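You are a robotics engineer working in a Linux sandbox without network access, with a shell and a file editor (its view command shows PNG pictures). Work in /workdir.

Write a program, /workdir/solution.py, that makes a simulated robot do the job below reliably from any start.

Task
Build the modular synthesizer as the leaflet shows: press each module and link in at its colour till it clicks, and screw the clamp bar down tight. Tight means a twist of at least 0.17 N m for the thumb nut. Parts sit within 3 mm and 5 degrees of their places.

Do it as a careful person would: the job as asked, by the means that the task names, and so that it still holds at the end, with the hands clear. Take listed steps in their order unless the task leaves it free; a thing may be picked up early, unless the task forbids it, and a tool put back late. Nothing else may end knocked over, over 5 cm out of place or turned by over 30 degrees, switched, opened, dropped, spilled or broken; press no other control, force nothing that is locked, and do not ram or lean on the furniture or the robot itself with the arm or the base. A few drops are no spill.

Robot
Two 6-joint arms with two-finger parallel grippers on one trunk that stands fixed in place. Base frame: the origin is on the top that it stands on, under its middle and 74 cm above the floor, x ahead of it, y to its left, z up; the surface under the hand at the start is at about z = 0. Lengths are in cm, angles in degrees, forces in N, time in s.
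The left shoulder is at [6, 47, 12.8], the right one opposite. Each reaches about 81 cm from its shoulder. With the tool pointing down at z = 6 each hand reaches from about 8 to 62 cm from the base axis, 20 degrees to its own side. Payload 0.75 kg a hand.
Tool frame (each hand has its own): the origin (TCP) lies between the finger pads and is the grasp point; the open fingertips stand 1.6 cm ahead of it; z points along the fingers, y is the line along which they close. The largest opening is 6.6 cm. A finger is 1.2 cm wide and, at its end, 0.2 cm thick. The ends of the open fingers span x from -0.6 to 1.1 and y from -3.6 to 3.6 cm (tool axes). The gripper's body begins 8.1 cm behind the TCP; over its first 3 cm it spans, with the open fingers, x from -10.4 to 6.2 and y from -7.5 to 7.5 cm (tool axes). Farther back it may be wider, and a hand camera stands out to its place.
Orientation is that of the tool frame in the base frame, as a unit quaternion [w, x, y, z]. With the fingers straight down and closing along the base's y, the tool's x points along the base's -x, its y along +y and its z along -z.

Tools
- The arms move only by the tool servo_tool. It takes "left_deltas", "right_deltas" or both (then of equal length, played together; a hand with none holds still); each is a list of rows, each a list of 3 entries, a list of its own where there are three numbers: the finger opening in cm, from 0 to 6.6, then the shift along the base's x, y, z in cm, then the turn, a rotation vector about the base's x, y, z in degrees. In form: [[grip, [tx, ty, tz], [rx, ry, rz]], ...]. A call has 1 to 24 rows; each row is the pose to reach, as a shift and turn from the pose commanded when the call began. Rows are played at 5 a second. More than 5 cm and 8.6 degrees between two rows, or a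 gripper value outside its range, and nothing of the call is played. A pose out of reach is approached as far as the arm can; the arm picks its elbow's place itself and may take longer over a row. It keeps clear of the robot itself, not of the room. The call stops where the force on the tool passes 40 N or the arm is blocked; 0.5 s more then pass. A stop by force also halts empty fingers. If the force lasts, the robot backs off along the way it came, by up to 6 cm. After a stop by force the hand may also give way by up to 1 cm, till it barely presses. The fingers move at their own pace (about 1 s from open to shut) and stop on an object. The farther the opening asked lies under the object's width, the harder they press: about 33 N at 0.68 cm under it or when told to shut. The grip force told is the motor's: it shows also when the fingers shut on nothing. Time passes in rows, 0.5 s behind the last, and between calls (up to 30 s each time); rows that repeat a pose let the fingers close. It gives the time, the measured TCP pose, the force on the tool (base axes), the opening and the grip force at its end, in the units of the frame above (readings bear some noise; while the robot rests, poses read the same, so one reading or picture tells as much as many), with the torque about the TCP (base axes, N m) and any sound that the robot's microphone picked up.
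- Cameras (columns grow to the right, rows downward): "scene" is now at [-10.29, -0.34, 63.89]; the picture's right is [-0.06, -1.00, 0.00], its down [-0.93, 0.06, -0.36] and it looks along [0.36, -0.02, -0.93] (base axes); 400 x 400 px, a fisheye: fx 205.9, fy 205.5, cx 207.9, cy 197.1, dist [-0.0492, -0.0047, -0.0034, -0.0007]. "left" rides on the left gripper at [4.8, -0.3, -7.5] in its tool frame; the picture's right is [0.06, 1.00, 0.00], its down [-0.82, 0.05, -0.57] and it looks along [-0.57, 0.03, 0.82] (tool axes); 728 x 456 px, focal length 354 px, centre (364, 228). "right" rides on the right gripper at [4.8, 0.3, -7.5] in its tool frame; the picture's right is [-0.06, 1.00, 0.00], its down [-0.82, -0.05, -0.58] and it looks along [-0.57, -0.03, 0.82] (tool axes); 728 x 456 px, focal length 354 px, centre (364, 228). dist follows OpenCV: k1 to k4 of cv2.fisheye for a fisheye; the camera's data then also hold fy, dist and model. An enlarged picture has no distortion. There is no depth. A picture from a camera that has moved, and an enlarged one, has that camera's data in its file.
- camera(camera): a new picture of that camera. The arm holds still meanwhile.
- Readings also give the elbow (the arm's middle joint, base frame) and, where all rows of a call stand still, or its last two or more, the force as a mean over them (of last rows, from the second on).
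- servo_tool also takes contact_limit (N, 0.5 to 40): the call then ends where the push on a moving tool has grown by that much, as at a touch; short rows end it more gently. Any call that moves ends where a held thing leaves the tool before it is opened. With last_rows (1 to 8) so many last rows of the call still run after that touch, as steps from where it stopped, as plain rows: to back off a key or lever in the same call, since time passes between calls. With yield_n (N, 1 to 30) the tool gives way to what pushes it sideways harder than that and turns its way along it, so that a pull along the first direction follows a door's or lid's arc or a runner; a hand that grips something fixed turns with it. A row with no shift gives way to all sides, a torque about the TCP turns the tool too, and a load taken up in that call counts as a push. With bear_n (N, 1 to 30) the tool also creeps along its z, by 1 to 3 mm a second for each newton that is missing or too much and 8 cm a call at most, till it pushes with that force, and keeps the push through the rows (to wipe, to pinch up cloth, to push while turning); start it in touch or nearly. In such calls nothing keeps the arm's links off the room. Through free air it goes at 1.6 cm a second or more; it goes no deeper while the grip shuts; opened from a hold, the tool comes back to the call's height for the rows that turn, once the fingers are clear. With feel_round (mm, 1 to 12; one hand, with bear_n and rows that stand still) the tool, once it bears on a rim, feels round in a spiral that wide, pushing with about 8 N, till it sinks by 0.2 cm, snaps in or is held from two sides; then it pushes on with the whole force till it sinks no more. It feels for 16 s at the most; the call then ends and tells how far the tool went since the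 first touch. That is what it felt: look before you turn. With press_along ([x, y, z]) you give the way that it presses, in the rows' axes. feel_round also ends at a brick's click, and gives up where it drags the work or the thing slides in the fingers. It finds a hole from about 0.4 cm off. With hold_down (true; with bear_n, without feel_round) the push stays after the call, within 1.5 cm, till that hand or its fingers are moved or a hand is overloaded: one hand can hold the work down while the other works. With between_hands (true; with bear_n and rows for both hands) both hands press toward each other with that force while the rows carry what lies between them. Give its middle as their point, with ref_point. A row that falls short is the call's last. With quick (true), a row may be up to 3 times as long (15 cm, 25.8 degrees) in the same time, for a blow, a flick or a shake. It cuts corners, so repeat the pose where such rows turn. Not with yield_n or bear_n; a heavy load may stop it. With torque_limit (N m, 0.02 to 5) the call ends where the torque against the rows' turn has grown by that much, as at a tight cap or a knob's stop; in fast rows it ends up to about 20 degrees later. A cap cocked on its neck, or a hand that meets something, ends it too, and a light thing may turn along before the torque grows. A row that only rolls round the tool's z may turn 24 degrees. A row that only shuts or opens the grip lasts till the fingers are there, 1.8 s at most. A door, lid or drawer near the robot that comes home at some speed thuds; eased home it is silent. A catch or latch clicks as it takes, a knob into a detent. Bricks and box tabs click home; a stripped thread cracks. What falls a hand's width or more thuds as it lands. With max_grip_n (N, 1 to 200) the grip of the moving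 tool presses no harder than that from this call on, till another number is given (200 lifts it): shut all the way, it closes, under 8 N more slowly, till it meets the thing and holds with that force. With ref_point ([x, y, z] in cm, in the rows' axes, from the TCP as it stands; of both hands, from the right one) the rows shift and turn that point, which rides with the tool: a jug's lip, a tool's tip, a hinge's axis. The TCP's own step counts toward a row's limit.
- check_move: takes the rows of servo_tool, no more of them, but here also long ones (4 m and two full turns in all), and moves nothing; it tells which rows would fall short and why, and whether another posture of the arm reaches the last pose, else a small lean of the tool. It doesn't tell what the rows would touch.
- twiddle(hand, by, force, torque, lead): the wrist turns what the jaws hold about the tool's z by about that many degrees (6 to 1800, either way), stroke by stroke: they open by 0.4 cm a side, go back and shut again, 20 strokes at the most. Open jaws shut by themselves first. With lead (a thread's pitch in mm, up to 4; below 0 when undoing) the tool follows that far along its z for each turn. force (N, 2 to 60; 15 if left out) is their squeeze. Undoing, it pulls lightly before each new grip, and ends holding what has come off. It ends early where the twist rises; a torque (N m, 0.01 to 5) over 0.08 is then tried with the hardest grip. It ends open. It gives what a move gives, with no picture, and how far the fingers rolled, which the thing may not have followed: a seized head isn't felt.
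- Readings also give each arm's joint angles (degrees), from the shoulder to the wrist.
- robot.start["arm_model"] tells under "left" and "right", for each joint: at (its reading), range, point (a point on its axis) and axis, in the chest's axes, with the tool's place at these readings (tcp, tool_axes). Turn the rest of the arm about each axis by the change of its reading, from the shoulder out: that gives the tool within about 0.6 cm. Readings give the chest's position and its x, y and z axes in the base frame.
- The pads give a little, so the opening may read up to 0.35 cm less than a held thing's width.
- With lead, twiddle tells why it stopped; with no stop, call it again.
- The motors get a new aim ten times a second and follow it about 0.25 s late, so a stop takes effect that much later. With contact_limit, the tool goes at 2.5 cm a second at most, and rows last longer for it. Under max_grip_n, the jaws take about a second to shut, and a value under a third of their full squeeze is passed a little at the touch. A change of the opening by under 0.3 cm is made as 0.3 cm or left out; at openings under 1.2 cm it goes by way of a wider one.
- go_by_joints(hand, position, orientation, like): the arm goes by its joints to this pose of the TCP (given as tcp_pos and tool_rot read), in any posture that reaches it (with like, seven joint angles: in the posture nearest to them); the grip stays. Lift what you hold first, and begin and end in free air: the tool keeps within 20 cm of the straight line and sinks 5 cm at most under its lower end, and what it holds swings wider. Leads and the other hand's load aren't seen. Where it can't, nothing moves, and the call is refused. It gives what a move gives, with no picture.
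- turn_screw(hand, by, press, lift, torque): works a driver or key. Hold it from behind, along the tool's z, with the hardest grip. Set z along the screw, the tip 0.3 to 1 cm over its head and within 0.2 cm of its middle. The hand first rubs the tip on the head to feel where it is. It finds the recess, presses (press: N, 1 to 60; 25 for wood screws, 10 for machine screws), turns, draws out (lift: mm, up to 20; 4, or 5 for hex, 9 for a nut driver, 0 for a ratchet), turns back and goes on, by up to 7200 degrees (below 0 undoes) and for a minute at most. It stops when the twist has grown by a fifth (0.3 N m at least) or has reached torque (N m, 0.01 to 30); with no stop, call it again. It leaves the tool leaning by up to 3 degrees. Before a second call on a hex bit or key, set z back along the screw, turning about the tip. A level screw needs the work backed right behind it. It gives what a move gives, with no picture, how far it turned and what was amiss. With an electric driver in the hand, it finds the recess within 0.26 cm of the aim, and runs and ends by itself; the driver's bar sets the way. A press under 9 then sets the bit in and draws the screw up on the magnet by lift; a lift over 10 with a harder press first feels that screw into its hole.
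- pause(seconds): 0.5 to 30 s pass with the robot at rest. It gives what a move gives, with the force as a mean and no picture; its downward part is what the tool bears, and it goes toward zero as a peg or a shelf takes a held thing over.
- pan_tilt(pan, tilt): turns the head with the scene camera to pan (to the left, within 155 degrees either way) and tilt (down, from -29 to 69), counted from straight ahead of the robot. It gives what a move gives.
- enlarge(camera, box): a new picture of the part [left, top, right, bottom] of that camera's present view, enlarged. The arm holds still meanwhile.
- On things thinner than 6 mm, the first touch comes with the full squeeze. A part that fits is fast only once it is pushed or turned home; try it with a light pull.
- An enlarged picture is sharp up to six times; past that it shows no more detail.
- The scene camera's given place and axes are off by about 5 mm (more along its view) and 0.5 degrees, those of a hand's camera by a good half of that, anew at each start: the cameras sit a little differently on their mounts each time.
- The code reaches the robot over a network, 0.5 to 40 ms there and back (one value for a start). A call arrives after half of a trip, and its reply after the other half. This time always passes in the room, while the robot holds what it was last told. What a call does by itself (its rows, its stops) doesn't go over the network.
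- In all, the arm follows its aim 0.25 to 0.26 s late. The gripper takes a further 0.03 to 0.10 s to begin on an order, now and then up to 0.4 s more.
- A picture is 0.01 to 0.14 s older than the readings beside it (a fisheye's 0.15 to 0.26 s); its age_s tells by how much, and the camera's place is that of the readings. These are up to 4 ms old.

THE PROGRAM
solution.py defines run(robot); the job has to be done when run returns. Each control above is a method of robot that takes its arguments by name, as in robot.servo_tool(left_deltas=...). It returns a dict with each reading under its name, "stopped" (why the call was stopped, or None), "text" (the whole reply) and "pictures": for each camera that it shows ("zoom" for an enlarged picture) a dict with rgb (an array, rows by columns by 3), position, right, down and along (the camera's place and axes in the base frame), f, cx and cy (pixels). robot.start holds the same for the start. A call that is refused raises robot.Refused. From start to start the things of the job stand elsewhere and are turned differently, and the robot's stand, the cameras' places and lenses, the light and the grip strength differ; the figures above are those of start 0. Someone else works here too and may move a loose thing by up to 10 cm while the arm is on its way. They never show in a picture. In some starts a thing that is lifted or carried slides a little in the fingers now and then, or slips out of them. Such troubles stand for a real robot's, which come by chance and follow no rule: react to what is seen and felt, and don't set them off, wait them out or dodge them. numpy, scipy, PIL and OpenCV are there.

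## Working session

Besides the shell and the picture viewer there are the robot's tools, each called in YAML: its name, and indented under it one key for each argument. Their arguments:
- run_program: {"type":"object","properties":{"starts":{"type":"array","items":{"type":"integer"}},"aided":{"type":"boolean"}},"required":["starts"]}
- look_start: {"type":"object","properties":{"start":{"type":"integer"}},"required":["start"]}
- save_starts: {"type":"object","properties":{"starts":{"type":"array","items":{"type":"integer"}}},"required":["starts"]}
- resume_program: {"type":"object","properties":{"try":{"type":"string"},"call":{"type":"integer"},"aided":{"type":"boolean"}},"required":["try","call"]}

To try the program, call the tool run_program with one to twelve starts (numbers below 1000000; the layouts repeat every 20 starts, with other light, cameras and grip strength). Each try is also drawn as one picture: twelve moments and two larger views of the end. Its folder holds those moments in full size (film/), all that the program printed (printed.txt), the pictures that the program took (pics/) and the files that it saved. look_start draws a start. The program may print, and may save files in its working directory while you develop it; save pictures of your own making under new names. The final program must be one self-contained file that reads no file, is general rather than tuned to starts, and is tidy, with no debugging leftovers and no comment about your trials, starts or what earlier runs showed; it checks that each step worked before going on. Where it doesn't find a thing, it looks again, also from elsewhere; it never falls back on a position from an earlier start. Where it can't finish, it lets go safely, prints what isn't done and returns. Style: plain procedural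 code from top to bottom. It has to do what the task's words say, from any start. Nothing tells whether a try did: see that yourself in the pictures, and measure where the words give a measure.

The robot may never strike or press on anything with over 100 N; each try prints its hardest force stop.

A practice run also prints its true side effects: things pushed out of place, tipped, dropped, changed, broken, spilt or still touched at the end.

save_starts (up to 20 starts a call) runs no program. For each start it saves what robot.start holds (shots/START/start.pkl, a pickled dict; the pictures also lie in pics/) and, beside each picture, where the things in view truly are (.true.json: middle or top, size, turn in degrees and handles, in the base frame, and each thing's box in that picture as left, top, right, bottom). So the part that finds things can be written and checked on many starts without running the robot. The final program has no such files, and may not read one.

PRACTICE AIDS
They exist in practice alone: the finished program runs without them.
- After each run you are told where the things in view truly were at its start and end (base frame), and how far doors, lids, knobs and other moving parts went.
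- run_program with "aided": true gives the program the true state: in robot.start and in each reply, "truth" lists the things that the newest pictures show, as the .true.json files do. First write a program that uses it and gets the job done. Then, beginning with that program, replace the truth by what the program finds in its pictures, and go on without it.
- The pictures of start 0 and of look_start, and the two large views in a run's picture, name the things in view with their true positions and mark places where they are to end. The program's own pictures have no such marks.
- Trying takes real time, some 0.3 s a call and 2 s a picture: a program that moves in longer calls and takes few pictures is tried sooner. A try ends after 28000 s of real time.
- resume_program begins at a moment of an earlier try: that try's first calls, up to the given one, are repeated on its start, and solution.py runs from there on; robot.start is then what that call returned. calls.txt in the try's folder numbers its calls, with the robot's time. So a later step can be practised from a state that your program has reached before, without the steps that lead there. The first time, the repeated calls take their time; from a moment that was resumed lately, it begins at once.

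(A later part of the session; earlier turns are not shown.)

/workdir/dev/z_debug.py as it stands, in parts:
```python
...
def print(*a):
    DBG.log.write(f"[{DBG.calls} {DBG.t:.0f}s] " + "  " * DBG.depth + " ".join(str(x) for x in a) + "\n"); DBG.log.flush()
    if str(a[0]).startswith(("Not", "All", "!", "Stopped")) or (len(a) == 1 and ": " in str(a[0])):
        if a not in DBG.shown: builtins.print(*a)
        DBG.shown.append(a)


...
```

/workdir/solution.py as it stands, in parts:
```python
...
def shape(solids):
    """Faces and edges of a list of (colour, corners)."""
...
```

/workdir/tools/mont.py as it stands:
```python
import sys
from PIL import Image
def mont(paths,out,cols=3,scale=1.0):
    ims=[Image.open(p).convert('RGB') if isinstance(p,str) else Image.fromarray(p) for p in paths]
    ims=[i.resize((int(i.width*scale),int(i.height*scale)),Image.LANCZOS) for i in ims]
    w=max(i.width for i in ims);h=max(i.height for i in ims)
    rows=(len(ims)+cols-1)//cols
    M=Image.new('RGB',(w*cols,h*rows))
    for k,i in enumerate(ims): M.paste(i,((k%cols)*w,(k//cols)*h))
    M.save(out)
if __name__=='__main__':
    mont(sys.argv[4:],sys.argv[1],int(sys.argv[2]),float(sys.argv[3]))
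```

run_program:
  starts: [138,145,150,151,152,153,154,155,156,157,158,159]
  aided: false

```text
start 138: the program ran to its end; ended at 1433 s after 1216 calls; force stops 0; side effects: none; picture: runs/037_start138/film.png
truly, at the start (base frame, cm): synthesizer case middle [33.3, 2.9, 4.5], turned -90.0 degrees; clamp bar middle [20.8, -17.6, 2.4], turned -90.0 degrees; orange oscillator module middle [40.3, -23.1, 2.9], turned 81.0 degrees; purple filter module middle [34.3, 19.9, 4.1], turned -92.0 degrees; white amplifier module middle [34.3, 28.4, 4.1], turned -88.0 degrees; pink output module middle [34.3, -14.1, 4.1], turned -93.0 degrees; thumb nut middle [13.1, -0.6, 0.8], turned -6.0 degrees; thumb nut middle [15.2, -5.1, 0.8], turned 170.0 degrees; red shorting link middle [18.4, 25.7, 1.7], turned 55.0 degrees; yellow shorting link middle [20.4, 17.3, 1.7], turned 120.0 degrees; blue shorting link middle [8.2, 24.5, 0.6], turned 129.0 degrees; synthesizer kit board middle [30.8, 2.9, 1.0], turned -90.0 degrees; synthesizer leaflet middle [53.9, 2.9, 13.3], turned -90.0 degrees; yellow kids t-shirt middle [31.2, 47.7, 2.7], its own corners (two of the hem, then the upper outer ends) [[24.3, 49.2, 0.1], [37.8, 58.7, 0.7], [38.8, 45.0, 0.2], [31.0, 46.4, 0.1]], the middle of its top edge [37.4, 44.9, 0.6], 20% lying open
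truly, at the end (base frame, cm): synthesizer case middle [33.1, 3.0, 4.5], turned -89.0 degrees; clamp bar middle [38.9, 3.2, 6.1], turned 91.0 degrees; orange oscillator module middle [33.1, 8.6, 4.9], turned -89.0 degrees; purple filter module middle [33.1, 4.9, 4.9], turned -89.0 degrees; white amplifier module middle [33.2, 1.2, 4.9], turned -89.0 degrees; pink output module middle [33.2, -2.5, 4.9], turned -89.0 degrees; thumb nut middle [38.9, -5.9, 7.3], turned -161.0 degrees; thumb nut middle [38.7, 12.1, 7.3], turned -47.0 degrees; red shorting link middle [28.4, 6.7, 6.9], turned 90.0 degrees; yellow shorting link middle [28.4, 3.0, 6.9], turned 90.0 degrees; blue shorting link middle [28.5, -0.7, 6.9], turned 90.0 degrees; yellow kids t-shirt middle [31.2, 47.7, 2.7], its own corners (two of the hem, then the upper outer ends) [[24.3, 49.2, 0.1], [37.8, 58.7, 0.7], [38.8, 45.0, 0.2], [31.0, 46.4, 0.1]], the middle of its top edge [37.4, 44.9, 0.6], 20% lying open
left thumb nut: tight at 0.28 N m
right thumb nut: tight at 0.25 N m
All parts are fitted.

start 145: the program ran to its end; ended at 1759 s after 1441 calls; force stops 0; side effects: none; picture: runs/037_start145/film.png
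truly, at the start (base frame, cm): synthesizer case middle [33.3, -7.1, 4.5], turned -90.0 degrees; clamp bar middle [20.8, -27.6, 2.4], turned -90.0 degrees; orange oscillator module middle [36.0, -35.0, 2.9], turned 147.0 degrees; purple filter module middle [34.1, 11.9, 2.9], turned -83.0 degrees; white amplifier module middle [34.3, 18.4, 4.1], turned -88.0 degrees; pink output module middle [34.3, -24.1, 4.1], turned -93.0 degrees; thumb nut middle [19.4, -4.1, 1.9], turned -118.0 degrees; red shorting link middle [24.3, 13.1, 1.7], turned -90.0 degrees; yellow shorting link middle [8.9, 6.6, 0.6], turned -96.0 degrees; blue shorting link middle [21.3, 23.8, 1.7], turned 14.0 degrees; synthesizer kit board middle [30.8, -7.1, 1.0], turned -90.0 degrees; synthesizer leaflet middle [54.6, -6.5, 13.3], turned -91.0 degrees; yellow kids t-shirt middle [31.2, 37.7, 2.7], its own corners (two of the hem, then the upper outer ends) [[24.3, 39.2, 0.1], [37.8, 48.7, 0.7], [38.8, 35.0, 0.2], [31.0, 36.4, 0.1]], the middle of its top edge [37.4, 34.9, 0.6], 20% lying open
truly, at the end (base frame, cm): synthesizer case middle [32.9, -6.9, 4.5], turned -88.0 degrees; clamp bar middle [38.6, -6.6, 6.1], turned 91.0 degrees; orange oscillator module middle [32.8, -1.3, 4.9], turned -89.0 degrees; purple filter module middle [32.9, -5.0, 4.9], turned -88.0 degrees; white amplifier module middle [33.0, -8.7, 4.9], turned -88.0 degrees; pink output module middle [33.1, -12.4, 4.9], turned -88.0 degrees; thumb nut middle [38.4, 2.3, 7.3], turned -123.0 degrees; thumb nut middle [38.9, -15.7, 7.3], turned 89.0 degrees; red shorting link middle [28.1, -3.3, 6.9], turned 92.0 degrees; yellow shorting link middle [28.2, -7.0, 6.9], turned -90.0 degrees; blue shorting link middle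 [28.3, -10.7, 6.9], turned 90.0 degrees; yellow kids t-shirt middle [31.2, 37.7, 2.7], its own corners (two of the hem, then the upper outer ends) [[24.3, 39.2, 0.1], [37.8, 48.7, 0.7], [38.8, 35.0, 0.2], [31.0, 36.4, 0.1]], the middle of its top edge [37.4, 34.9, 0.6], 20% lying open
left thumb nut: it has slipped out of the fingers
left thumb nut: tight at 0.26 N m
right thumb nut: tight at 0.29 N m
All parts are fitted.

start 150: the program ran to its end; ended at 1568 s after 1278 calls; force stops 0; side effects: none; picture: runs/037_start150/film.png
truly, at the start (base frame, cm): synthesizer case middle [33.3, -2.1, 4.5], turned -90.0 degrees; clamp bar middle [20.8, -22.6, 2.4], turned -90.0 degrees; orange oscillator module middle [40.6, -33.1, 2.9], turned -151.0 degrees; purple filter module middle [35.6, 12.4, 2.9], turned -97.0 degrees; white amplifier module middle [35.9, 28.4, 2.9], turned -81.0 degrees; pink output module middle [34.4, -16.7, 2.9], turned -89.0 degrees; blue shorting link middle [14.1, 23.1, 0.6], turned 10.0 degrees; synthesizer kit board middle [30.8, -2.1, 1.0], turned -90.0 degrees; synthesizer leaflet middle [53.9, -2.1, 13.3], turned -90.0 degrees; yellow kids t-shirt middle [31.2, 42.7, 2.7], its own corners (two of the hem, then the upper outer ends) [[24.3, 44.2, 0.1], [37.8, 53.7, 0.7], [38.8, 40.0, 0.2], [31.0, 41.4, 0.1]], the middle of its top edge [37.4, 39.9, 0.6], 20% lying open
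truly, at the end (base frame, cm): synthesizer case middle [33.4, -2.0, 4.5], turned -89.0 degrees; clamp bar middle [39.2, -1.8, 6.1], turned 91.0 degrees; orange oscillator module middle [33.3, 3.6, 4.9], turned -90.0 degrees; purple filter module middle [33.4, -0.1, 4.9], turned -89.0 degrees; white amplifier module middle [33.4, -3.8, 4.9], turned -89.0 degrees; pink output module middle [33.5, -7.5, 4.9], turned -90.0 degrees; thumb nut middle [39.0, 7.1, 7.3], turned -171.0 degrees; thumb nut middle [39.2, -10.9, 7.3], turned -82.0 degrees; red shorting link middle [28.6, 1.7, 6.9], turned 89.0 degrees; yellow shorting link middle [28.7, -2.0, 6.9], turned 90.0 degrees; blue shorting link middle [28.7, -5.7, 6.9], turned 89.0 degrees; yellow kids t-shirt middle [31.2, 42.7, 2.7], its own corners (two of the hem, then the upper outer ends) [[24.3, 44.2, 0.1], [37.8, 53.7, 0.7], [38.8, 40.0, 0.2], [31.0, 41.4, 0.1]], the middle of its top edge [37.4, 39.9, 0.6], 20% lying open
orange module: it has slipped out of the fingers
orange module: the orange module isn't where it was
left thumb nut: tight at 0.29 N m
right thumb nut: tight at 0.25 N m
All parts are fitted.

start 151: the program ran to its end; ended at 1404 s after 1187 calls; force stops 0; side effects: none; picture: runs/037_start151/film.png
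truly, at the start (base frame, cm): synthesizer case middle [33.3, 2.9, 4.5], turned -90.0 degrees; clamp bar middle [20.8, -17.6, 2.4], turned -90.0 degrees; orange oscillator module middle [37.1, -25.1, 2.9], turned -152.0 degrees; purple filter module middle [34.3, 19.9, 4.1], turned -92.0 degrees; white amplifier module middle [34.3, 28.4, 4.1], turned -88.0 degrees; pink output module middle [34.3, -14.1, 4.1], turned -93.0 degrees; yellow shorting link middle [17.7, 16.9, 1.2], turned 65.0 degrees; blue shorting link middle [9.5, 19.8, 0.6], turned -57.0 degrees; yellow kids t-shirt middle [31.2, 47.7, 2.7], its own corners (two of the hem, then the upper outer ends) [[24.3, 49.2, 0.1], [37.8, 58.7, 0.7], [38.8, 45.0, 0.2], [31.0, 46.4, 0.1]], the middle of its top edge [37.4, 44.9, 0.6], 20% lying open; synthesizer kit board middle [30.8, 2.9, 1.0], turned -90.0 degrees; synthesizer leaflet middle [53.9, 2.9, 13.3], turned -90.0 degrees; stickers stock case middle [73.5, -25.0, 4.0], turned 0.0 degrees
truly, at the end (base frame, cm): synthesizer case middle [32.9, 2.8, 4.5], turned -91.0 degrees; clamp bar middle [38.7, 2.8, 6.1], turned 89.0 degrees; orange oscillator module middle [33.1, 8.4, 4.9], turned -91.0 degrees; purple filter module middle [33.0, 4.7, 4.9], turned -91.0 degrees; white amplifier module middle [32.9, 1.0, 4.9], turned -91.0 degrees; pink output module middle [32.8, -2.7, 4.9], turned -92.0 degrees; thumb nut middle [38.5, -6.3, 7.3], turned -38.0 degrees; thumb nut middle [38.8, 11.7, 7.3], turned -132.0 degrees; red shorting link middle [28.3, 6.6, 6.9], turned 86.0 degrees; yellow shorting link middle [28.2, 2.9, 6.9], turned 89.0 degrees; blue shorting link middle [28.2, -0.8, 6.9], turned 87.0 degrees; yellow kids t-shirt middle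 [31.2, 47.7, 2.7], its own corners (two of the hem, then the upper outer ends) [[24.3, 49.2, 0.1], [37.8, 58.7, 0.7], [38.8, 45.0, 0.2], [31.0, 46.4, 0.1]], the middle of its top edge [37.4, 44.9, 0.6], 20% lying open
left thumb nut: tight at 0.25 N m
right thumb nut: tight at 0.28 N m
All parts are fitted.

start 152: the program ran to its end; ended at 1569 s after 1260 calls; force stops 0; side effects: none; picture: runs/037_start152/film.png
truly, at the start (base frame, cm): synthesizer case middle [33.5, -5.6, 4.5], turned 91.0 degrees; clamp bar middle [20.8, -27.6, 2.4], turned -90.0 degrees; orange oscillator module middle [39.9, -35.9, 2.9], turned -122.0 degrees; purple filter module middle [34.3, 9.9, 4.1], turned -92.0 degrees; white amplifier module middle [36.2, 16.9, 2.9], turned 88.0 degrees; pink output module middle [34.3, -24.1, 4.1], turned -93.0 degrees; thumb nut middle [19.9, -5.5, 1.9], turned -80.0 degrees; thumb nut middle [13.9, -10.0, 0.8], turned -128.0 degrees; red shorting link middle [19.0, 12.3, 1.7], turned 107.0 degrees; yellow shorting link middle [11.7, 7.5, 0.6], turned -88.0 degrees; blue shorting link middle [24.0, 23.5, 1.7], turned 35.0 degrees; synthesizer kit board middle [30.8, -7.1, 1.0], turned -90.0 degrees; synthesizer leaflet middle [53.9, -7.1, 13.3], turned -90.0 degrees; yellow kids t-shirt middle [31.2, 37.7, 2.7], its own corners (two of the hem, then the upper outer ends) [[24.3, 39.2, 0.1], [37.8, 48.7, 0.7], [38.8, 35.0, 0.2], [31.0, 36.4, 0.1]], the middle of its top edge [37.4, 34.9, 0.6], 20% lying open
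truly, at the end (base frame, cm): synthesizer case middle [33.3, -5.7, 4.5], turned 91.0 degrees; clamp bar middle [27.7, -5.7, 6.1], turned -89.0 degrees; orange oscillator module middle [33.4, -11.2, 4.9], turned 91.0 degrees; purple filter module middle [33.4, -7.5, 4.9], turned 91.0 degrees; white amplifier module middle [33.3, -3.8, 4.9], turned 92.0 degrees; pink output module middle [33.2, -0.1, 4.9], turned 91.0 degrees; thumb nut middle [27.8, -14.8, 7.3], turned 73.0 degrees; red shorting link middle [38.1, -9.3, 6.9], turned 90.0 degrees; yellow shorting link middle [38.0, -5.6, 6.9], turned 93.0 degrees; blue shorting link middle [37.9, -1.8, 6.9], turned 91.0 degrees; yellow kids t-shirt middle [31.2, 37.7, 2.7], its own corners (two of the hem, then the upper outer ends) [[24.3, 39.2, 0.1], [37.8, 48.7, 0.7], [38.8, 35.0, 0.2], [31.0, 36.4, 0.1]], the middle of its top edge [37.4, 34.9, 0.6], 20% lying open
purple module: the purple module isn't where it was
purple module: it has slipped out of the fingers
clamp bar: it has slipped out of the fingers
left thumb nut: tight at 0.26 N m
right thumb nut: tight at 0.27 N m
All parts are fitted.

start 153: the program ran to its end; ended at 1485 s after 1211 calls; force stops 0; side effects: none; picture: runs/037_start153/film.png
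truly, at the start (base frame, cm): synthesizer case middle [32.7, 5.3, 4.5], turned 94.0 degrees; clamp bar middle [20.8, -17.6, 2.4], turned -90.0 degrees; orange oscillator module middle [33.1, -24.7, 2.9], turned -120.0 degrees; purple filter module middle [34.3, 19.9, 4.1], turned -92.0 degrees; white amplifier module middle [34.3, 28.4, 4.1], turned -88.0 degrees; pink output module middle [34.3, -14.1, 4.1], turned -93.0 degrees; red shorting link middle [16.0, 21.6, 0.6], turned 11.0 degrees; synthesizer kit board middle [30.8, 2.9, 1.0], turned -90.0 degrees; synthesizer leaflet middle [54.8, 0.4, 13.3], turned -90.0 degrees; yellow kids t-shirt middle [31.2, 47.7, 2.7], its own corners (two of the hem, then the upper outer ends) [[24.3, 49.2, 0.1], [37.8, 58.7, 0.7], [38.8, 45.0, 0.2], [31.0, 46.4, 0.1]], the middle of its top edge [37.4, 44.9, 0.6], 20% lying open
truly, at the end (base frame, cm): synthesizer case middle [32.5, 5.3, 4.5], turned 94.0 degrees; clamp bar middle [26.8, 4.9, 6.1], turned -86.0 degrees; orange oscillator module middle [32.9, -0.3, 4.9], turned 94.0 degrees; purple filter module middle [32.7, 3.4, 4.9], turned 94.0 degrees; white amplifier module middle [32.4, 7.1, 4.9], turned 94.0 degrees; pink output module middle [32.2, 10.8, 4.9], turned 94.0 degrees; thumb nut middle [27.5, -4.1, 7.3], turned 177.0 degrees; thumb nut middle [26.2, 13.9, 7.3], turned -121.0 degrees; red shorting link middle [37.5, 1.9, 6.9], turned 94.0 degrees; yellow shorting link middle [37.2, 5.6, 6.9], turned -85.0 degrees; blue shorting link middle [37.0, 9.3, 6.9], turned 93.0 degrees; yellow kids t-shirt middle [31.2, 47.7, 2.7], its own corners (two of the hem, then the upper outer ends) [[24.3, 49.2, 0.1], [37.8, 58.7, 0.7], [38.8, 45.0, 0.2], [31.0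, 46.4, 0.1]], the middle of its top edge [37.4, 44.9, 0.6], 20% lying open
white module: the white module isn't where it was
pink module: it has slipped in the fingers
left thumb nut: tight at 0.29 N m
right thumb nut: tight at 0.26 N m
All parts are fitted.

start 154: the program ran to its end; ended at 1414 s after 1215 calls; force stops 0; side effects: none; picture: runs/037_start154/film.png
truly, at the start (base frame, cm): synthesizer case middle [33.3, 2.9, 4.5], turned -90.0 degrees; clamp bar middle [20.8, -17.6, 2.4], turned -90.0 degrees; orange oscillator module middle [35.5, -30.3, 2.6], turned -90.0 degrees; purple filter module middle [34.3, 19.9, 4.1], turned -92.0 degrees; white amplifier module middle [34.3, 28.4, 4.1], turned -88.0 degrees; pink output module middle [30.6, -17.7, 2.9], turned 16.0 degrees; red shorting link middle [24.6, 22.6, 1.7], turned -154.0 degrees; yellow shorting link middle [22.3, 16.9, 2.4], turned -90.0 degrees; blue shorting link middle [20.6, 32.6, 1.7], turned -58.0 degrees; synthesizer kit board middle [30.8, 2.9, 1.0], turned -90.0 degrees; synthesizer leaflet middle [53.9, 2.9, 13.3], turned -90.0 degrees; yellow kids t-shirt middle [31.2, 47.7, 2.7], its own corners (two of the hem, then the upper outer ends) [[24.3, 49.2, 0.1], [37.8, 58.7, 0.7], [38.8, 45.0, 0.2], [31.0, 46.4, 0.1]], the middle of its top edge [37.4, 44.9, 0.6], 20% lying open
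truly, at the end (base frame, cm): synthesizer case middle [33.0, 3.1, 4.5], turned -89.0 degrees; clamp bar middle [38.6, 3.3, 6.1], turned -89.0 degrees; orange oscillator module middle [32.9, 8.7, 4.9], turned -89.0 degrees; purple filter module middle [33.0, 5.0, 4.9], turned -88.0 degrees; white amplifier module middle [33.1, 1.3, 4.9], turned -88.0 degrees; pink output module middle [33.2, -2.4, 4.9], turned -89.0 degrees; thumb nut middle [39.0, -5.7, 7.3], turned 156.0 degrees; thumb nut middle [38.5, 12.3, 7.3], turned 18.0 degrees; red shorting link middle [28.3, 6.7, 6.9], turned 90.0 degrees; yellow shorting link middle [28.4, 3.0, 6.9], turned -88.0 degrees; blue shorting link middle [28.4, -0.7, 6.9], turned 92.0 degrees; yellow kids t-shirt middle [31.2, 47.7, 2.7], its own corners (two of the hem, then the upper outer ends) [[24.3, 49.2, 0.1], [37.8, 58.7, 0.7], [38.8, 45.0, 0.2], [31.0, 46.4, 0.1]], the middle of its top edge [37.4, 44.9, 0.6], 20% lying open
left thumb nut: tight at 0.28 N m
right thumb nut: tight at 0.31 N m
All parts are fitted.

start 155: the program ran to its end; ended at 1460 s after 1214 calls; force stops 0; side effects: none; picture: runs/037_start155/film.png
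truly, at the start (base frame, cm): synthesizer case middle [33.3, 2.9, 4.5], turned -90.0 degrees; clamp bar middle [20.8, -17.6, 2.4], turned -90.0 degrees; orange oscillator module middle [26.1, -27.4, 2.9], turned -174.0 degrees; purple filter module middle [34.3, 19.9, 4.1], turned -92.0 degrees; white amplifier module middle [34.3, 28.4, 4.1], turned -88.0 degrees; pink output module middle [34.3, -14.1, 4.1], turned -93.0 degrees; thumb nut middle [24.4, -15.2, 1.9], turned 66.0 degrees; red shorting link middle [11.2, 20.7, 0.6], turned 140.0 degrees; blue shorting link middle [15.8, 34.7, 0.6], turned 122.0 degrees; synthesizer kit board middle [30.8, 2.9, 1.0], turned -90.0 degrees; synthesizer leaflet middle [54.3, 0.6, 13.3], turned -89.0 degrees; yellow kids t-shirt middle [31.2, 47.7, 2.7], its own corners (two of the hem, then the upper outer ends) [[24.3, 49.2, 0.1], [37.8, 58.7, 0.7], [38.8, 45.0, 0.2], [31.0, 46.4, 0.1]], the middle of its top edge [37.4, 44.9, 0.6], 20% lying open
truly, at the end (base frame, cm): synthesizer case middle [33.3, 3.0, 4.5], turned -90.0 degrees; clamp bar middle [39.1, 3.0, 6.1], turned 90.0 degrees; orange oscillator module middle [33.3, 8.5, 4.9], turned -90.0 degrees; purple filter module middle [33.3, 4.8, 4.9], turned -90.0 degrees; white amplifier module middle [33.3, 1.1, 4.9], turned -90.0 degrees; pink output module middle [33.3, -2.6, 4.9], turned -90.0 degrees; thumb nut middle [39.0, -6.0, 7.3], turned -49.0 degrees; thumb nut middle [39.0, 12.0, 7.3], turned 138.0 degrees; red shorting link middle [28.6, 6.7, 6.9], turned 90.0 degrees; yellow shorting link middle [28.6, 3.0, 6.9], turned -89.0 degrees; blue shorting link middle [28.6, -0.7, 6.9], turned 92.0 degrees; yellow kids t-shirt middle [31.2, 47.7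, 2.7], its own corners (two of the hem, then the upper outer ends) [[24.3, 49.2, 0.1], [37.8, 58.7, 0.7], [38.8, 45.0, 0.2], [31.0, 46.4, 0.1]], the middle of its top edge [37.4, 44.9, 0.6], 20% lying open
orange module: the orange module isn't where it was
left thumb nut: tight at 0.28 N m
right thumb nut: tight at 0.28 N m
All parts are fitted.

start 156: the program ran to its end; ended at 1634 s after 1323 calls; force stops 0; side effects: none; picture: runs/037_start156/film.png
truly, at the start (base frame, cm): synthesizer case middle [33.3, -7.1, 4.5], turned -90.0 degrees; clamp bar middle [20.8, -27.6, 2.4], turned -90.0 degrees; orange oscillator module middle [38.6, -37.2, 2.9], turned 8.0 degrees; purple filter module middle [34.3, 9.9, 4.1], turned -92.0 degrees; white amplifier module middle [34.3, 18.4, 4.1], turned -88.0 degrees; pink output module middle [27.3, -28.3, 2.9], turned 11.0 degrees; yellow shorting link middle [16.9, 7.1, 1.1], turned -176.0 degrees; blue shorting link middle [12.3, 21.2, 0.6], turned -33.0 degrees; synthesizer kit board middle [30.8, -7.1, 1.0], turned -90.0 degrees; synthesizer leaflet middle [54.6, -6.5, 13.3], turned -91.0 degrees; yellow kids t-shirt middle [31.2, 37.7, 2.7], its own corners (two of the hem, then the upper outer ends) [[24.3, 39.2, 0.1], [37.8, 48.7, 0.7], [38.8, 35.0, 0.2], [31.0, 36.4, 0.1]], the middle of its top edge [37.4, 34.9, 0.6], 20% lying open
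truly, at the end (base frame, cm): synthesizer case middle [33.5, -7.0, 4.5], turned -90.0 degrees; clamp bar middle [39.3, -6.9, 6.1], turned 90.0 degrees; orange oscillator module middle [33.4, -1.4, 4.9], turned -90.0 degrees; purple filter module middle [33.4, -5.1, 4.9], turned -90.0 degrees; white amplifier module middle [33.5, -8.8, 4.9], turned -89.0 degrees; pink output module middle [33.5, -12.5, 4.9], turned -90.0 degrees; thumb nut middle [39.2, -15.9, 7.3], turned 22.0 degrees; thumb nut middle [39.1, 2.1, 7.3], turned 73.0 degrees; red shorting link middle [28.7, -3.3, 6.9], turned 88.0 degrees; yellow shorting link middle [28.7, -7.0, 6.9], turned 91.0 degrees; blue shorting link middle [28.8, -10.7, 6.9], turned 88.0 degrees; yellow kids t-shirt middle [31.2, 37.7, 2.7], its own corners (two of the hem, then the upper outer ends) [[24.3, 39.2, 0.1], [37.8, 48.7, 0.7], [38.8, 35.0, 0.2], [31.0, 36.4, 0.1]], the middle of its top edge [37.4, 34.9, 0.6], 20% lying open
purple module: it has slipped in the fingers
left thumb nut: tight at 0.28 N m
right thumb nut: the right thumb nut isn't where it was
right thumb nut: tight at 0.29 N m
All parts are fitted.

start 157: the program ran to its end; ended at 1605 s after 1368 calls; force stops 0; side effects: none; picture: runs/037_start157/film.png
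truly, at the start (base frame, cm): synthesizer case middle [33.3, -7.1, 4.5], turned -90.0 degrees; clamp bar middle [20.8, -27.6, 2.4], turned -90.0 degrees; orange oscillator module middle [36.6, -37.6, 2.9], turned 21.0 degrees; purple filter module middle [34.3, 9.9, 4.1], turned -92.0 degrees; white amplifier module middle [34.3, 18.4, 4.1], turned -88.0 degrees; pink output module middle [35.6, -21.8, 2.9], turned 97.0 degrees; red shorting link middle [14.7, 9.5, 0.6], turned -74.0 degrees; blue shorting link middle [20.6, 22.1, 1.7], turned 157.0 degrees; synthesizer kit board middle [30.8, -7.1, 1.0], turned -90.0 degrees; synthesizer leaflet middle [53.9, -7.1, 13.3], turned -90.0 degrees; yellow kids t-shirt middle [31.2, 37.7, 2.7], its own corners (two of the hem, then the upper outer ends) [[24.3, 39.2, 0.1], [37.8, 48.7, 0.7], [38.8, 35.0, 0.2], [31.0, 36.4, 0.1]], the middle of its top edge [37.4, 34.9, 0.6], 20% lying open
truly, at the end (base frame, cm): synthesizer case middle [32.8, -6.6, 4.5], turned -86.0 degrees; clamp bar middle [38.5, -6.2, 6.1], turned 94.0 degrees; orange oscillator module middle [32.4, -1.1, 4.9], turned -86.0 degrees; purple filter module middle [32.7, -4.7, 4.9], turned -86.0 degrees; white amplifier module middle [32.9, -8.4, 4.9], turned -86.0 degrees; pink output module middle [33.2, -12.1, 4.9], turned -86.0 degrees; thumb nut middle [39.1, -15.2, 7.3], turned 89.0 degrees; thumb nut middle [37.9, 2.8, 7.3], turned -29.0 degrees; red shorting link middle [27.8, -3.2, 6.9], turned 94.0 degrees; yellow shorting link middle [28.1, -6.9, 6.9], turned -86.0 degrees; blue shorting link middle [28.3, -10.6, 6.9], turned 92.0 degrees; yellow kids t-shirt middle [31.2, 37.7, 2.7], its own corners (two of the hem, then the upper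 outer ends) [[24.3, 39.2, 0.1], [37.8, 48.7, 0.7], [38.8, 35.0, 0.2], [31.0, 36.4, 0.1]], the middle of its top edge [37.4, 34.9, 0.6], 20% lying open
left thumb nut: tight at 0.26 N m
right thumb nut: tight at 0.36 N m
All parts are fitted.

start 158: the program ran to its end; ended at 1428 s after 1233 calls; force stops 0; side effects: none; picture: runs/037_start158/film.png
truly, at the start (base frame, cm): synthesizer case middle [33.3, 2.9, 4.5], turned -90.0 degrees; clamp bar middle [20.8, -17.6, 2.4], turned -90.0 degrees; orange oscillator module middle [40.3, -23.1, 2.9], turned 81.0 degrees; purple filter module middle [34.3, 19.9, 4.1], turned -92.0 degrees; white amplifier module middle [34.3, 28.4, 4.1], turned -88.0 degrees; pink output module middle [34.3, -14.1, 4.1], turned -93.0 degrees; thumb nut middle [13.1, -0.6, 0.8], turned -6.0 degrees; thumb nut middle [15.2, -5.1, 0.8], turned 170.0 degrees; red shorting link middle [18.4, 25.7, 1.7], turned 55.0 degrees; yellow shorting link middle [20.4, 17.3, 1.7], turned 120.0 degrees; blue shorting link middle [8.3, 24.5, 0.6], turned 129.0 degrees; synthesizer kit board middle [30.8, 2.9, 1.0], turned -90.0 degrees; synthesizer leaflet middle [53.9, 2.9, 13.3], turned -90.0 degrees; yellow kids t-shirt middle [31.2, 47.7, 2.7], its own corners (two of the hem, then the upper outer ends) [[24.3, 49.2, 0.1], [37.8, 58.7, 0.7], [38.8, 45.0, 0.2], [31.0, 46.4, 0.1]], the middle of its top edge [37.4, 44.9, 0.6], 20% lying open
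truly, at the end (base frame, cm): synthesizer case middle [32.7, 2.9, 4.5], turned -91.0 degrees; clamp bar middle [38.4, 2.8, 6.1], turned 88.0 degrees; orange oscillator module middle [32.9, 8.4, 4.9], turned -91.0 degrees; purple filter module middle [32.8, 4.7, 4.9], turned -92.0 degrees; white amplifier module middle [32.7, 1.0, 4.9], turned -91.0 degrees; pink output module middle [32.6, -2.7, 4.9], turned -91.0 degrees; thumb nut middle [38.2, -6.3, 7.3], turned -161.0 degrees; thumb nut middle [38.7, 11.7, 7.3], turned 148.0 degrees; red shorting link middle [28.1, 6.7, 6.9], turned 86.0 degrees; yellow shorting link middle [28.0, 3.0, 6.9], turned 88.0 degrees; blue shorting link middle [28.0, -0.7, 6.9], turned 86.0 degrees; yellow kids t-shirt middle [31.2, 47.7, 2.7], its own corners (two of the hem, then the upper outer ends) [[24.3, 49.2, 0.1], [37.8, 58.7, 0.7], [38.8, 45.0, 0.2], [31.0, 46.4, 0.1]], the middle of its top edge [37.4, 44.9, 0.6], 20% lying open
left thumb nut: tight at 0.27 N m
right thumb nut: tight at 0.31 N m
blue link: the blue link isn't where it was
All parts are fitted.

start 159: the program ran to its end; ended at 1883 s after 1575 calls; force stops 0; side effects: none; picture: runs/037_start159/film.png
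truly, at the start (base frame, cm): synthesizer case middle [31.3, 6.4, 4.5], turned 2.0 degrees; clamp bar middle [20.8, -17.6, 2.4], turned -90.0 degrees; orange oscillator module middle [36.0, -29.7, 3.0], turned -78.0 degrees; purple filter module middle [32.3, 20.2, 2.9], turned -109.0 degrees; white amplifier module middle [34.3, 28.4, 4.1], turned -88.0 degrees; pink output module middle [34.3, -14.1, 4.1], turned -93.0 degrees; red shorting link middle [10.7, 18.3, 0.6], turned 93.0 degrees; yellow shorting link middle [22.3, 16.9, 2.4], turned -90.0 degrees; blue shorting link middle [19.9, 22.0, 1.7], turned 83.0 degrees; synthesizer kit board middle [30.8, 2.9, 1.0], turned -90.0 degrees; synthesizer leaflet middle [54.2, 1.8, 13.3], turned -91.0 degrees; yellow kids t-shirt middle [31.2, 47.7, 2.7], its own corners (two of the hem, then the upper outer ends) [[24.3, 49.2, 0.1], [37.8, 58.7, 0.7], [38.8, 45.0, 0.2], [31.0, 46.4, 0.1]], the middle of its top edge [37.4, 44.9, 0.6], 20% lying open
truly, at the end (base frame, cm): synthesizer case middle [31.4, 6.5, 4.5], turned 1.0 degrees; clamp bar middle [31.3, 12.1, 6.1], turned 1.0 degrees; orange oscillator module middle [25.8, 6.4, 4.9], turned 1.0 degrees; purple filter module middle [29.5, 6.4, 4.9], turned 1.0 degrees; white amplifier module middle [33.2, 6.5, 4.9], turned 1.0 degrees; pink output module middle [36.9, 6.5, 4.9], turned 1.0 degrees; thumb nut middle [40.3, 12.3, 7.3], turned 115.0 degrees; thumb nut middle [22.3, 12.0, 7.3], turned -137.0 degrees; red shorting link middle [27.8, 1.7, 6.9], turned 2.0 degrees; yellow shorting link middle [31.4, 1.8, 6.9], turned 1.0 degrees; blue shorting link middle [35.2, 1.8, 6.9], turned 179.0 degrees; yellow kids t-shirt middle [31.2, 47.7, 2.7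], its own corners (two of the hem, then the upper outer ends) [[24.3, 49.2, 0.1], [37.8, 58.7, 0.7], [38.8, 45.0, 0.2], [31.0, 46.4, 0.1]], the middle of its top edge [37.4, 44.9, 0.6], 20% lying open
clamp bar: it won't go in
left thumb nut: tight at 0.29 N m
right thumb nut: tight at 0.28 N m
All parts are fitted.
```

```bash
cd /workdir; cmp solution.py runs/037_start152/solution.py && echo "same file as tried"; grep -n -E "open\(|pickle|imwrite|imread|truth|DBG|debug" solution.py; awk 'length>120' solution.py | wc -l
F=""; for s in 152 150 157 159; do F="$F runs/037_start$s/pics/$(ls runs/037_start$s/pics | grep -E '(left|right)\.png' | sort -n | tail -1)"; done
Z=runs/037_start152/pics/$(ls runs/037_start152/pics | grep 'zoom\.png' | sort -n | tail -1); echo $F $Z
python3 - $Z $F <<'E'
import sys,cv2,numpy as np
ims=[]
for f in sys.argv[1:3]:
    im=cv2.imread(f); k=600/im.shape[0]; ims.append(cv2.resize(im,None,fx=k,fy=k,interpolation=cv2.INTER_CUBIC)[:600])
cv2.imwrite('view/a.png',np.hstack(ims))
E
grep -h "tight at" runs/037_*/printed.txt | awk '{print $(NF-2)}' | sort -n | sed -n '1p;$p'; grep -c "slipped" runs/037_*/printed.txt
```

```text
same file as tried
0
runs/037_start152/pics/1320_right.png runs/037_start150/pics/1336_left.png runs/037_start157/pics/1430_left.png runs/037_start159/pics/1638_left.png runs/037_start152/pics/1279_zoom.png
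0.25
0.36
runs/037_start138/printed.txt:0
runs/037_start145/printed.txt:1
runs/037_start150/printed.txt:1
runs/037_start151/printed.txt:0
runs/037_start152/printed.txt:2
runs/037_start153/printed.txt:1
runs/037_start154/printed.txt:0
runs/037_start155/printed.txt:0
runs/037_start156/printed.txt:1
runs/037_start157/printed.txt:0
runs/037_start158/printed.txt:0
runs/037_start159/printed.txt:0
```

View /workdir/view/a.png

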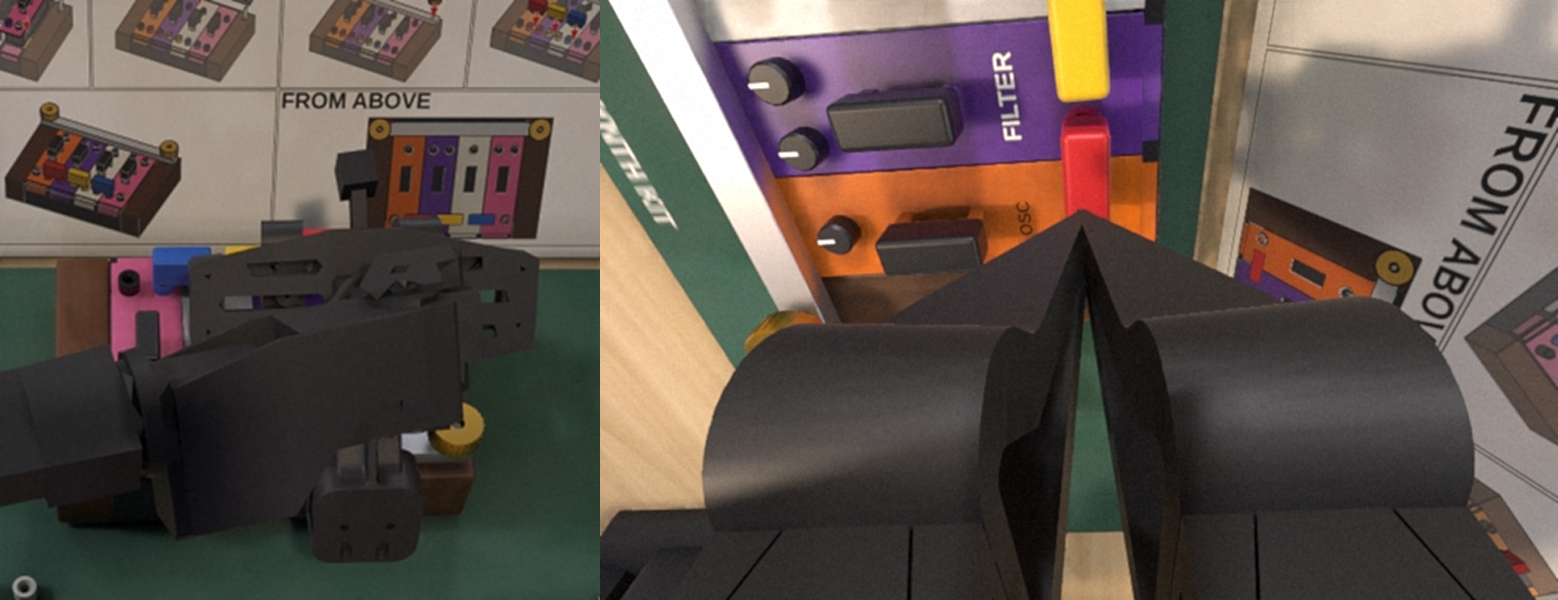

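```bash
cd /workdir; P=runs/037_start152/pics; L=$(ls $P | grep -E '(left|right)\.png' | sort -n | tail -42 | awk 'NR%4==0' | head -9 | sed "s#^#$P/#"); echo $L; python3 tools/mont.py view/a.png 3 0.7 $L; python3 - <<'E'
import cv2,glob
im=cv2.imread(sorted(glob.glob('runs/037_start152/film/*.png'))[-1]); print(im.shape)
h,w=im.shape[:2]; c=im[int(h*.3):int(h*.6),int(w*.35):int(w*.7)]
cv2.imwrite('view/b.png',cv2.resize(c,None,fx=700/c.shape[1],fy=700/c.shape[1],interpolation=cv2.INTER_CUBIC))
E
```

```text
runs/037_start152/pics/1090_left.png runs/037_start152/pics/1106_left.png runs/037_start152/pics/1134_right.png runs/037_start152/pics/1160_left.png runs/037_start152/pics/1198_right.png runs/037_start152/pics/1214_right.png runs/037_start152/pics/1233_right.png runs/037_start152/pics/1258_left.png runs/037_start152/pics/1276_left.png
(400, 640, 3)
```

View /workdir/view/a.png

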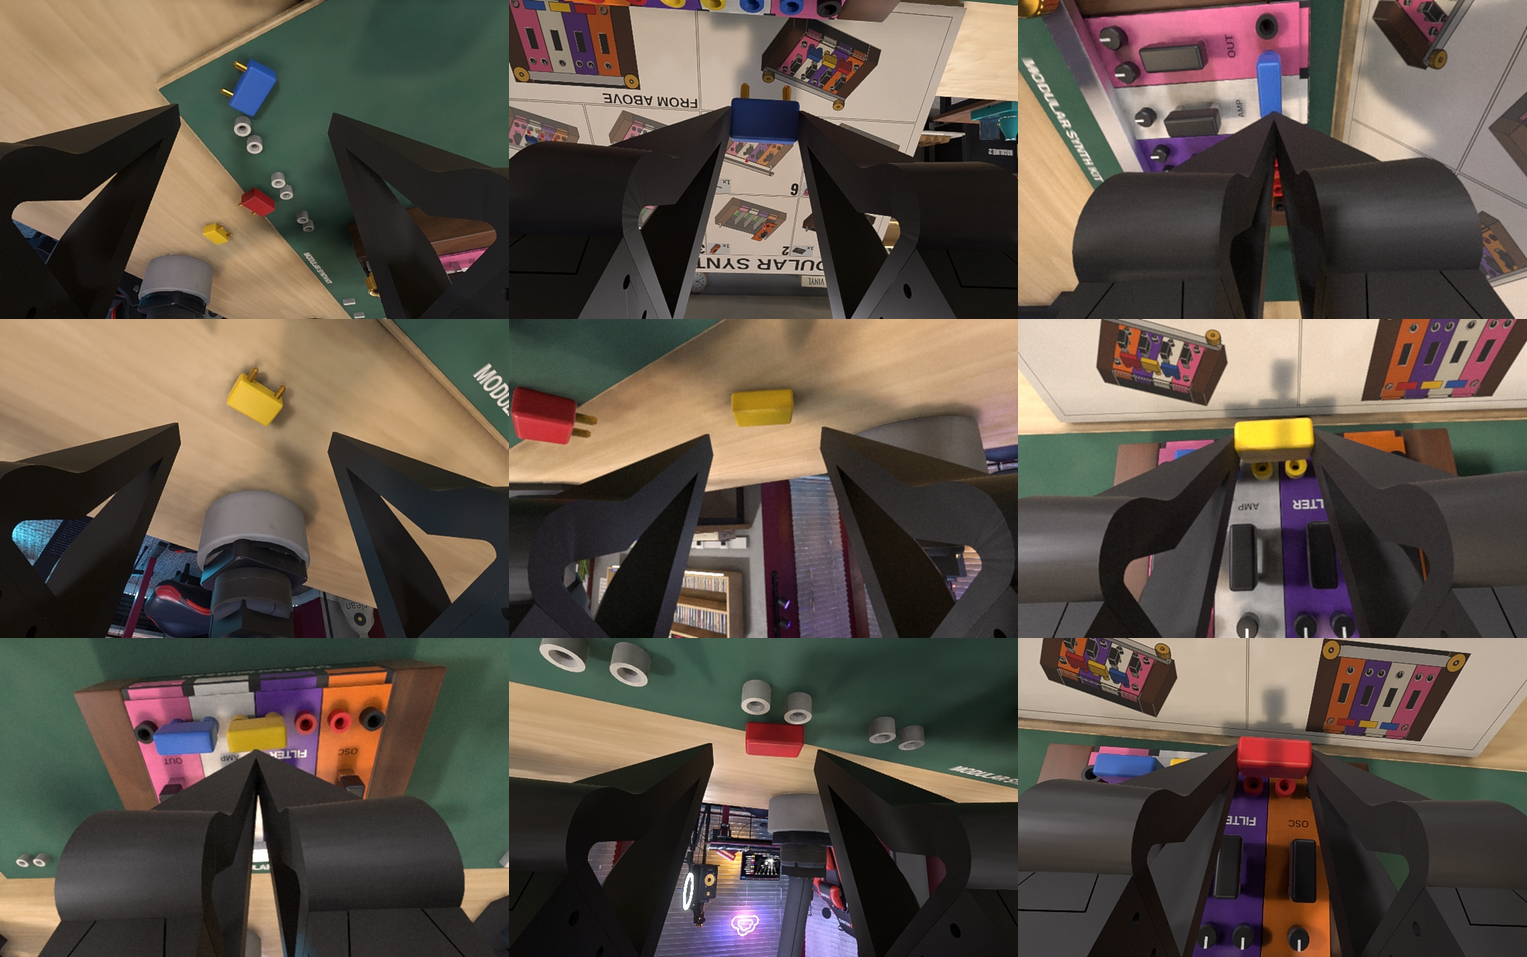

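View /workdir/view/b.png

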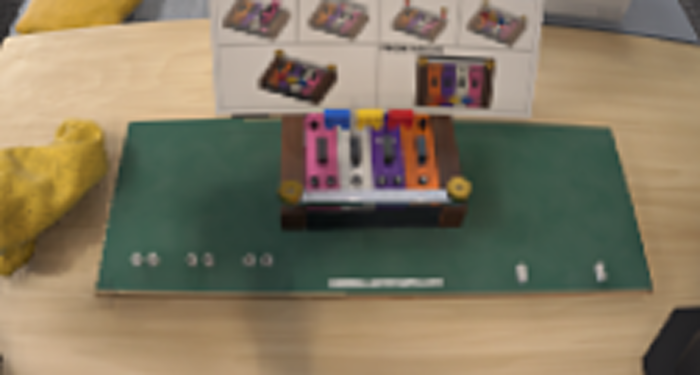

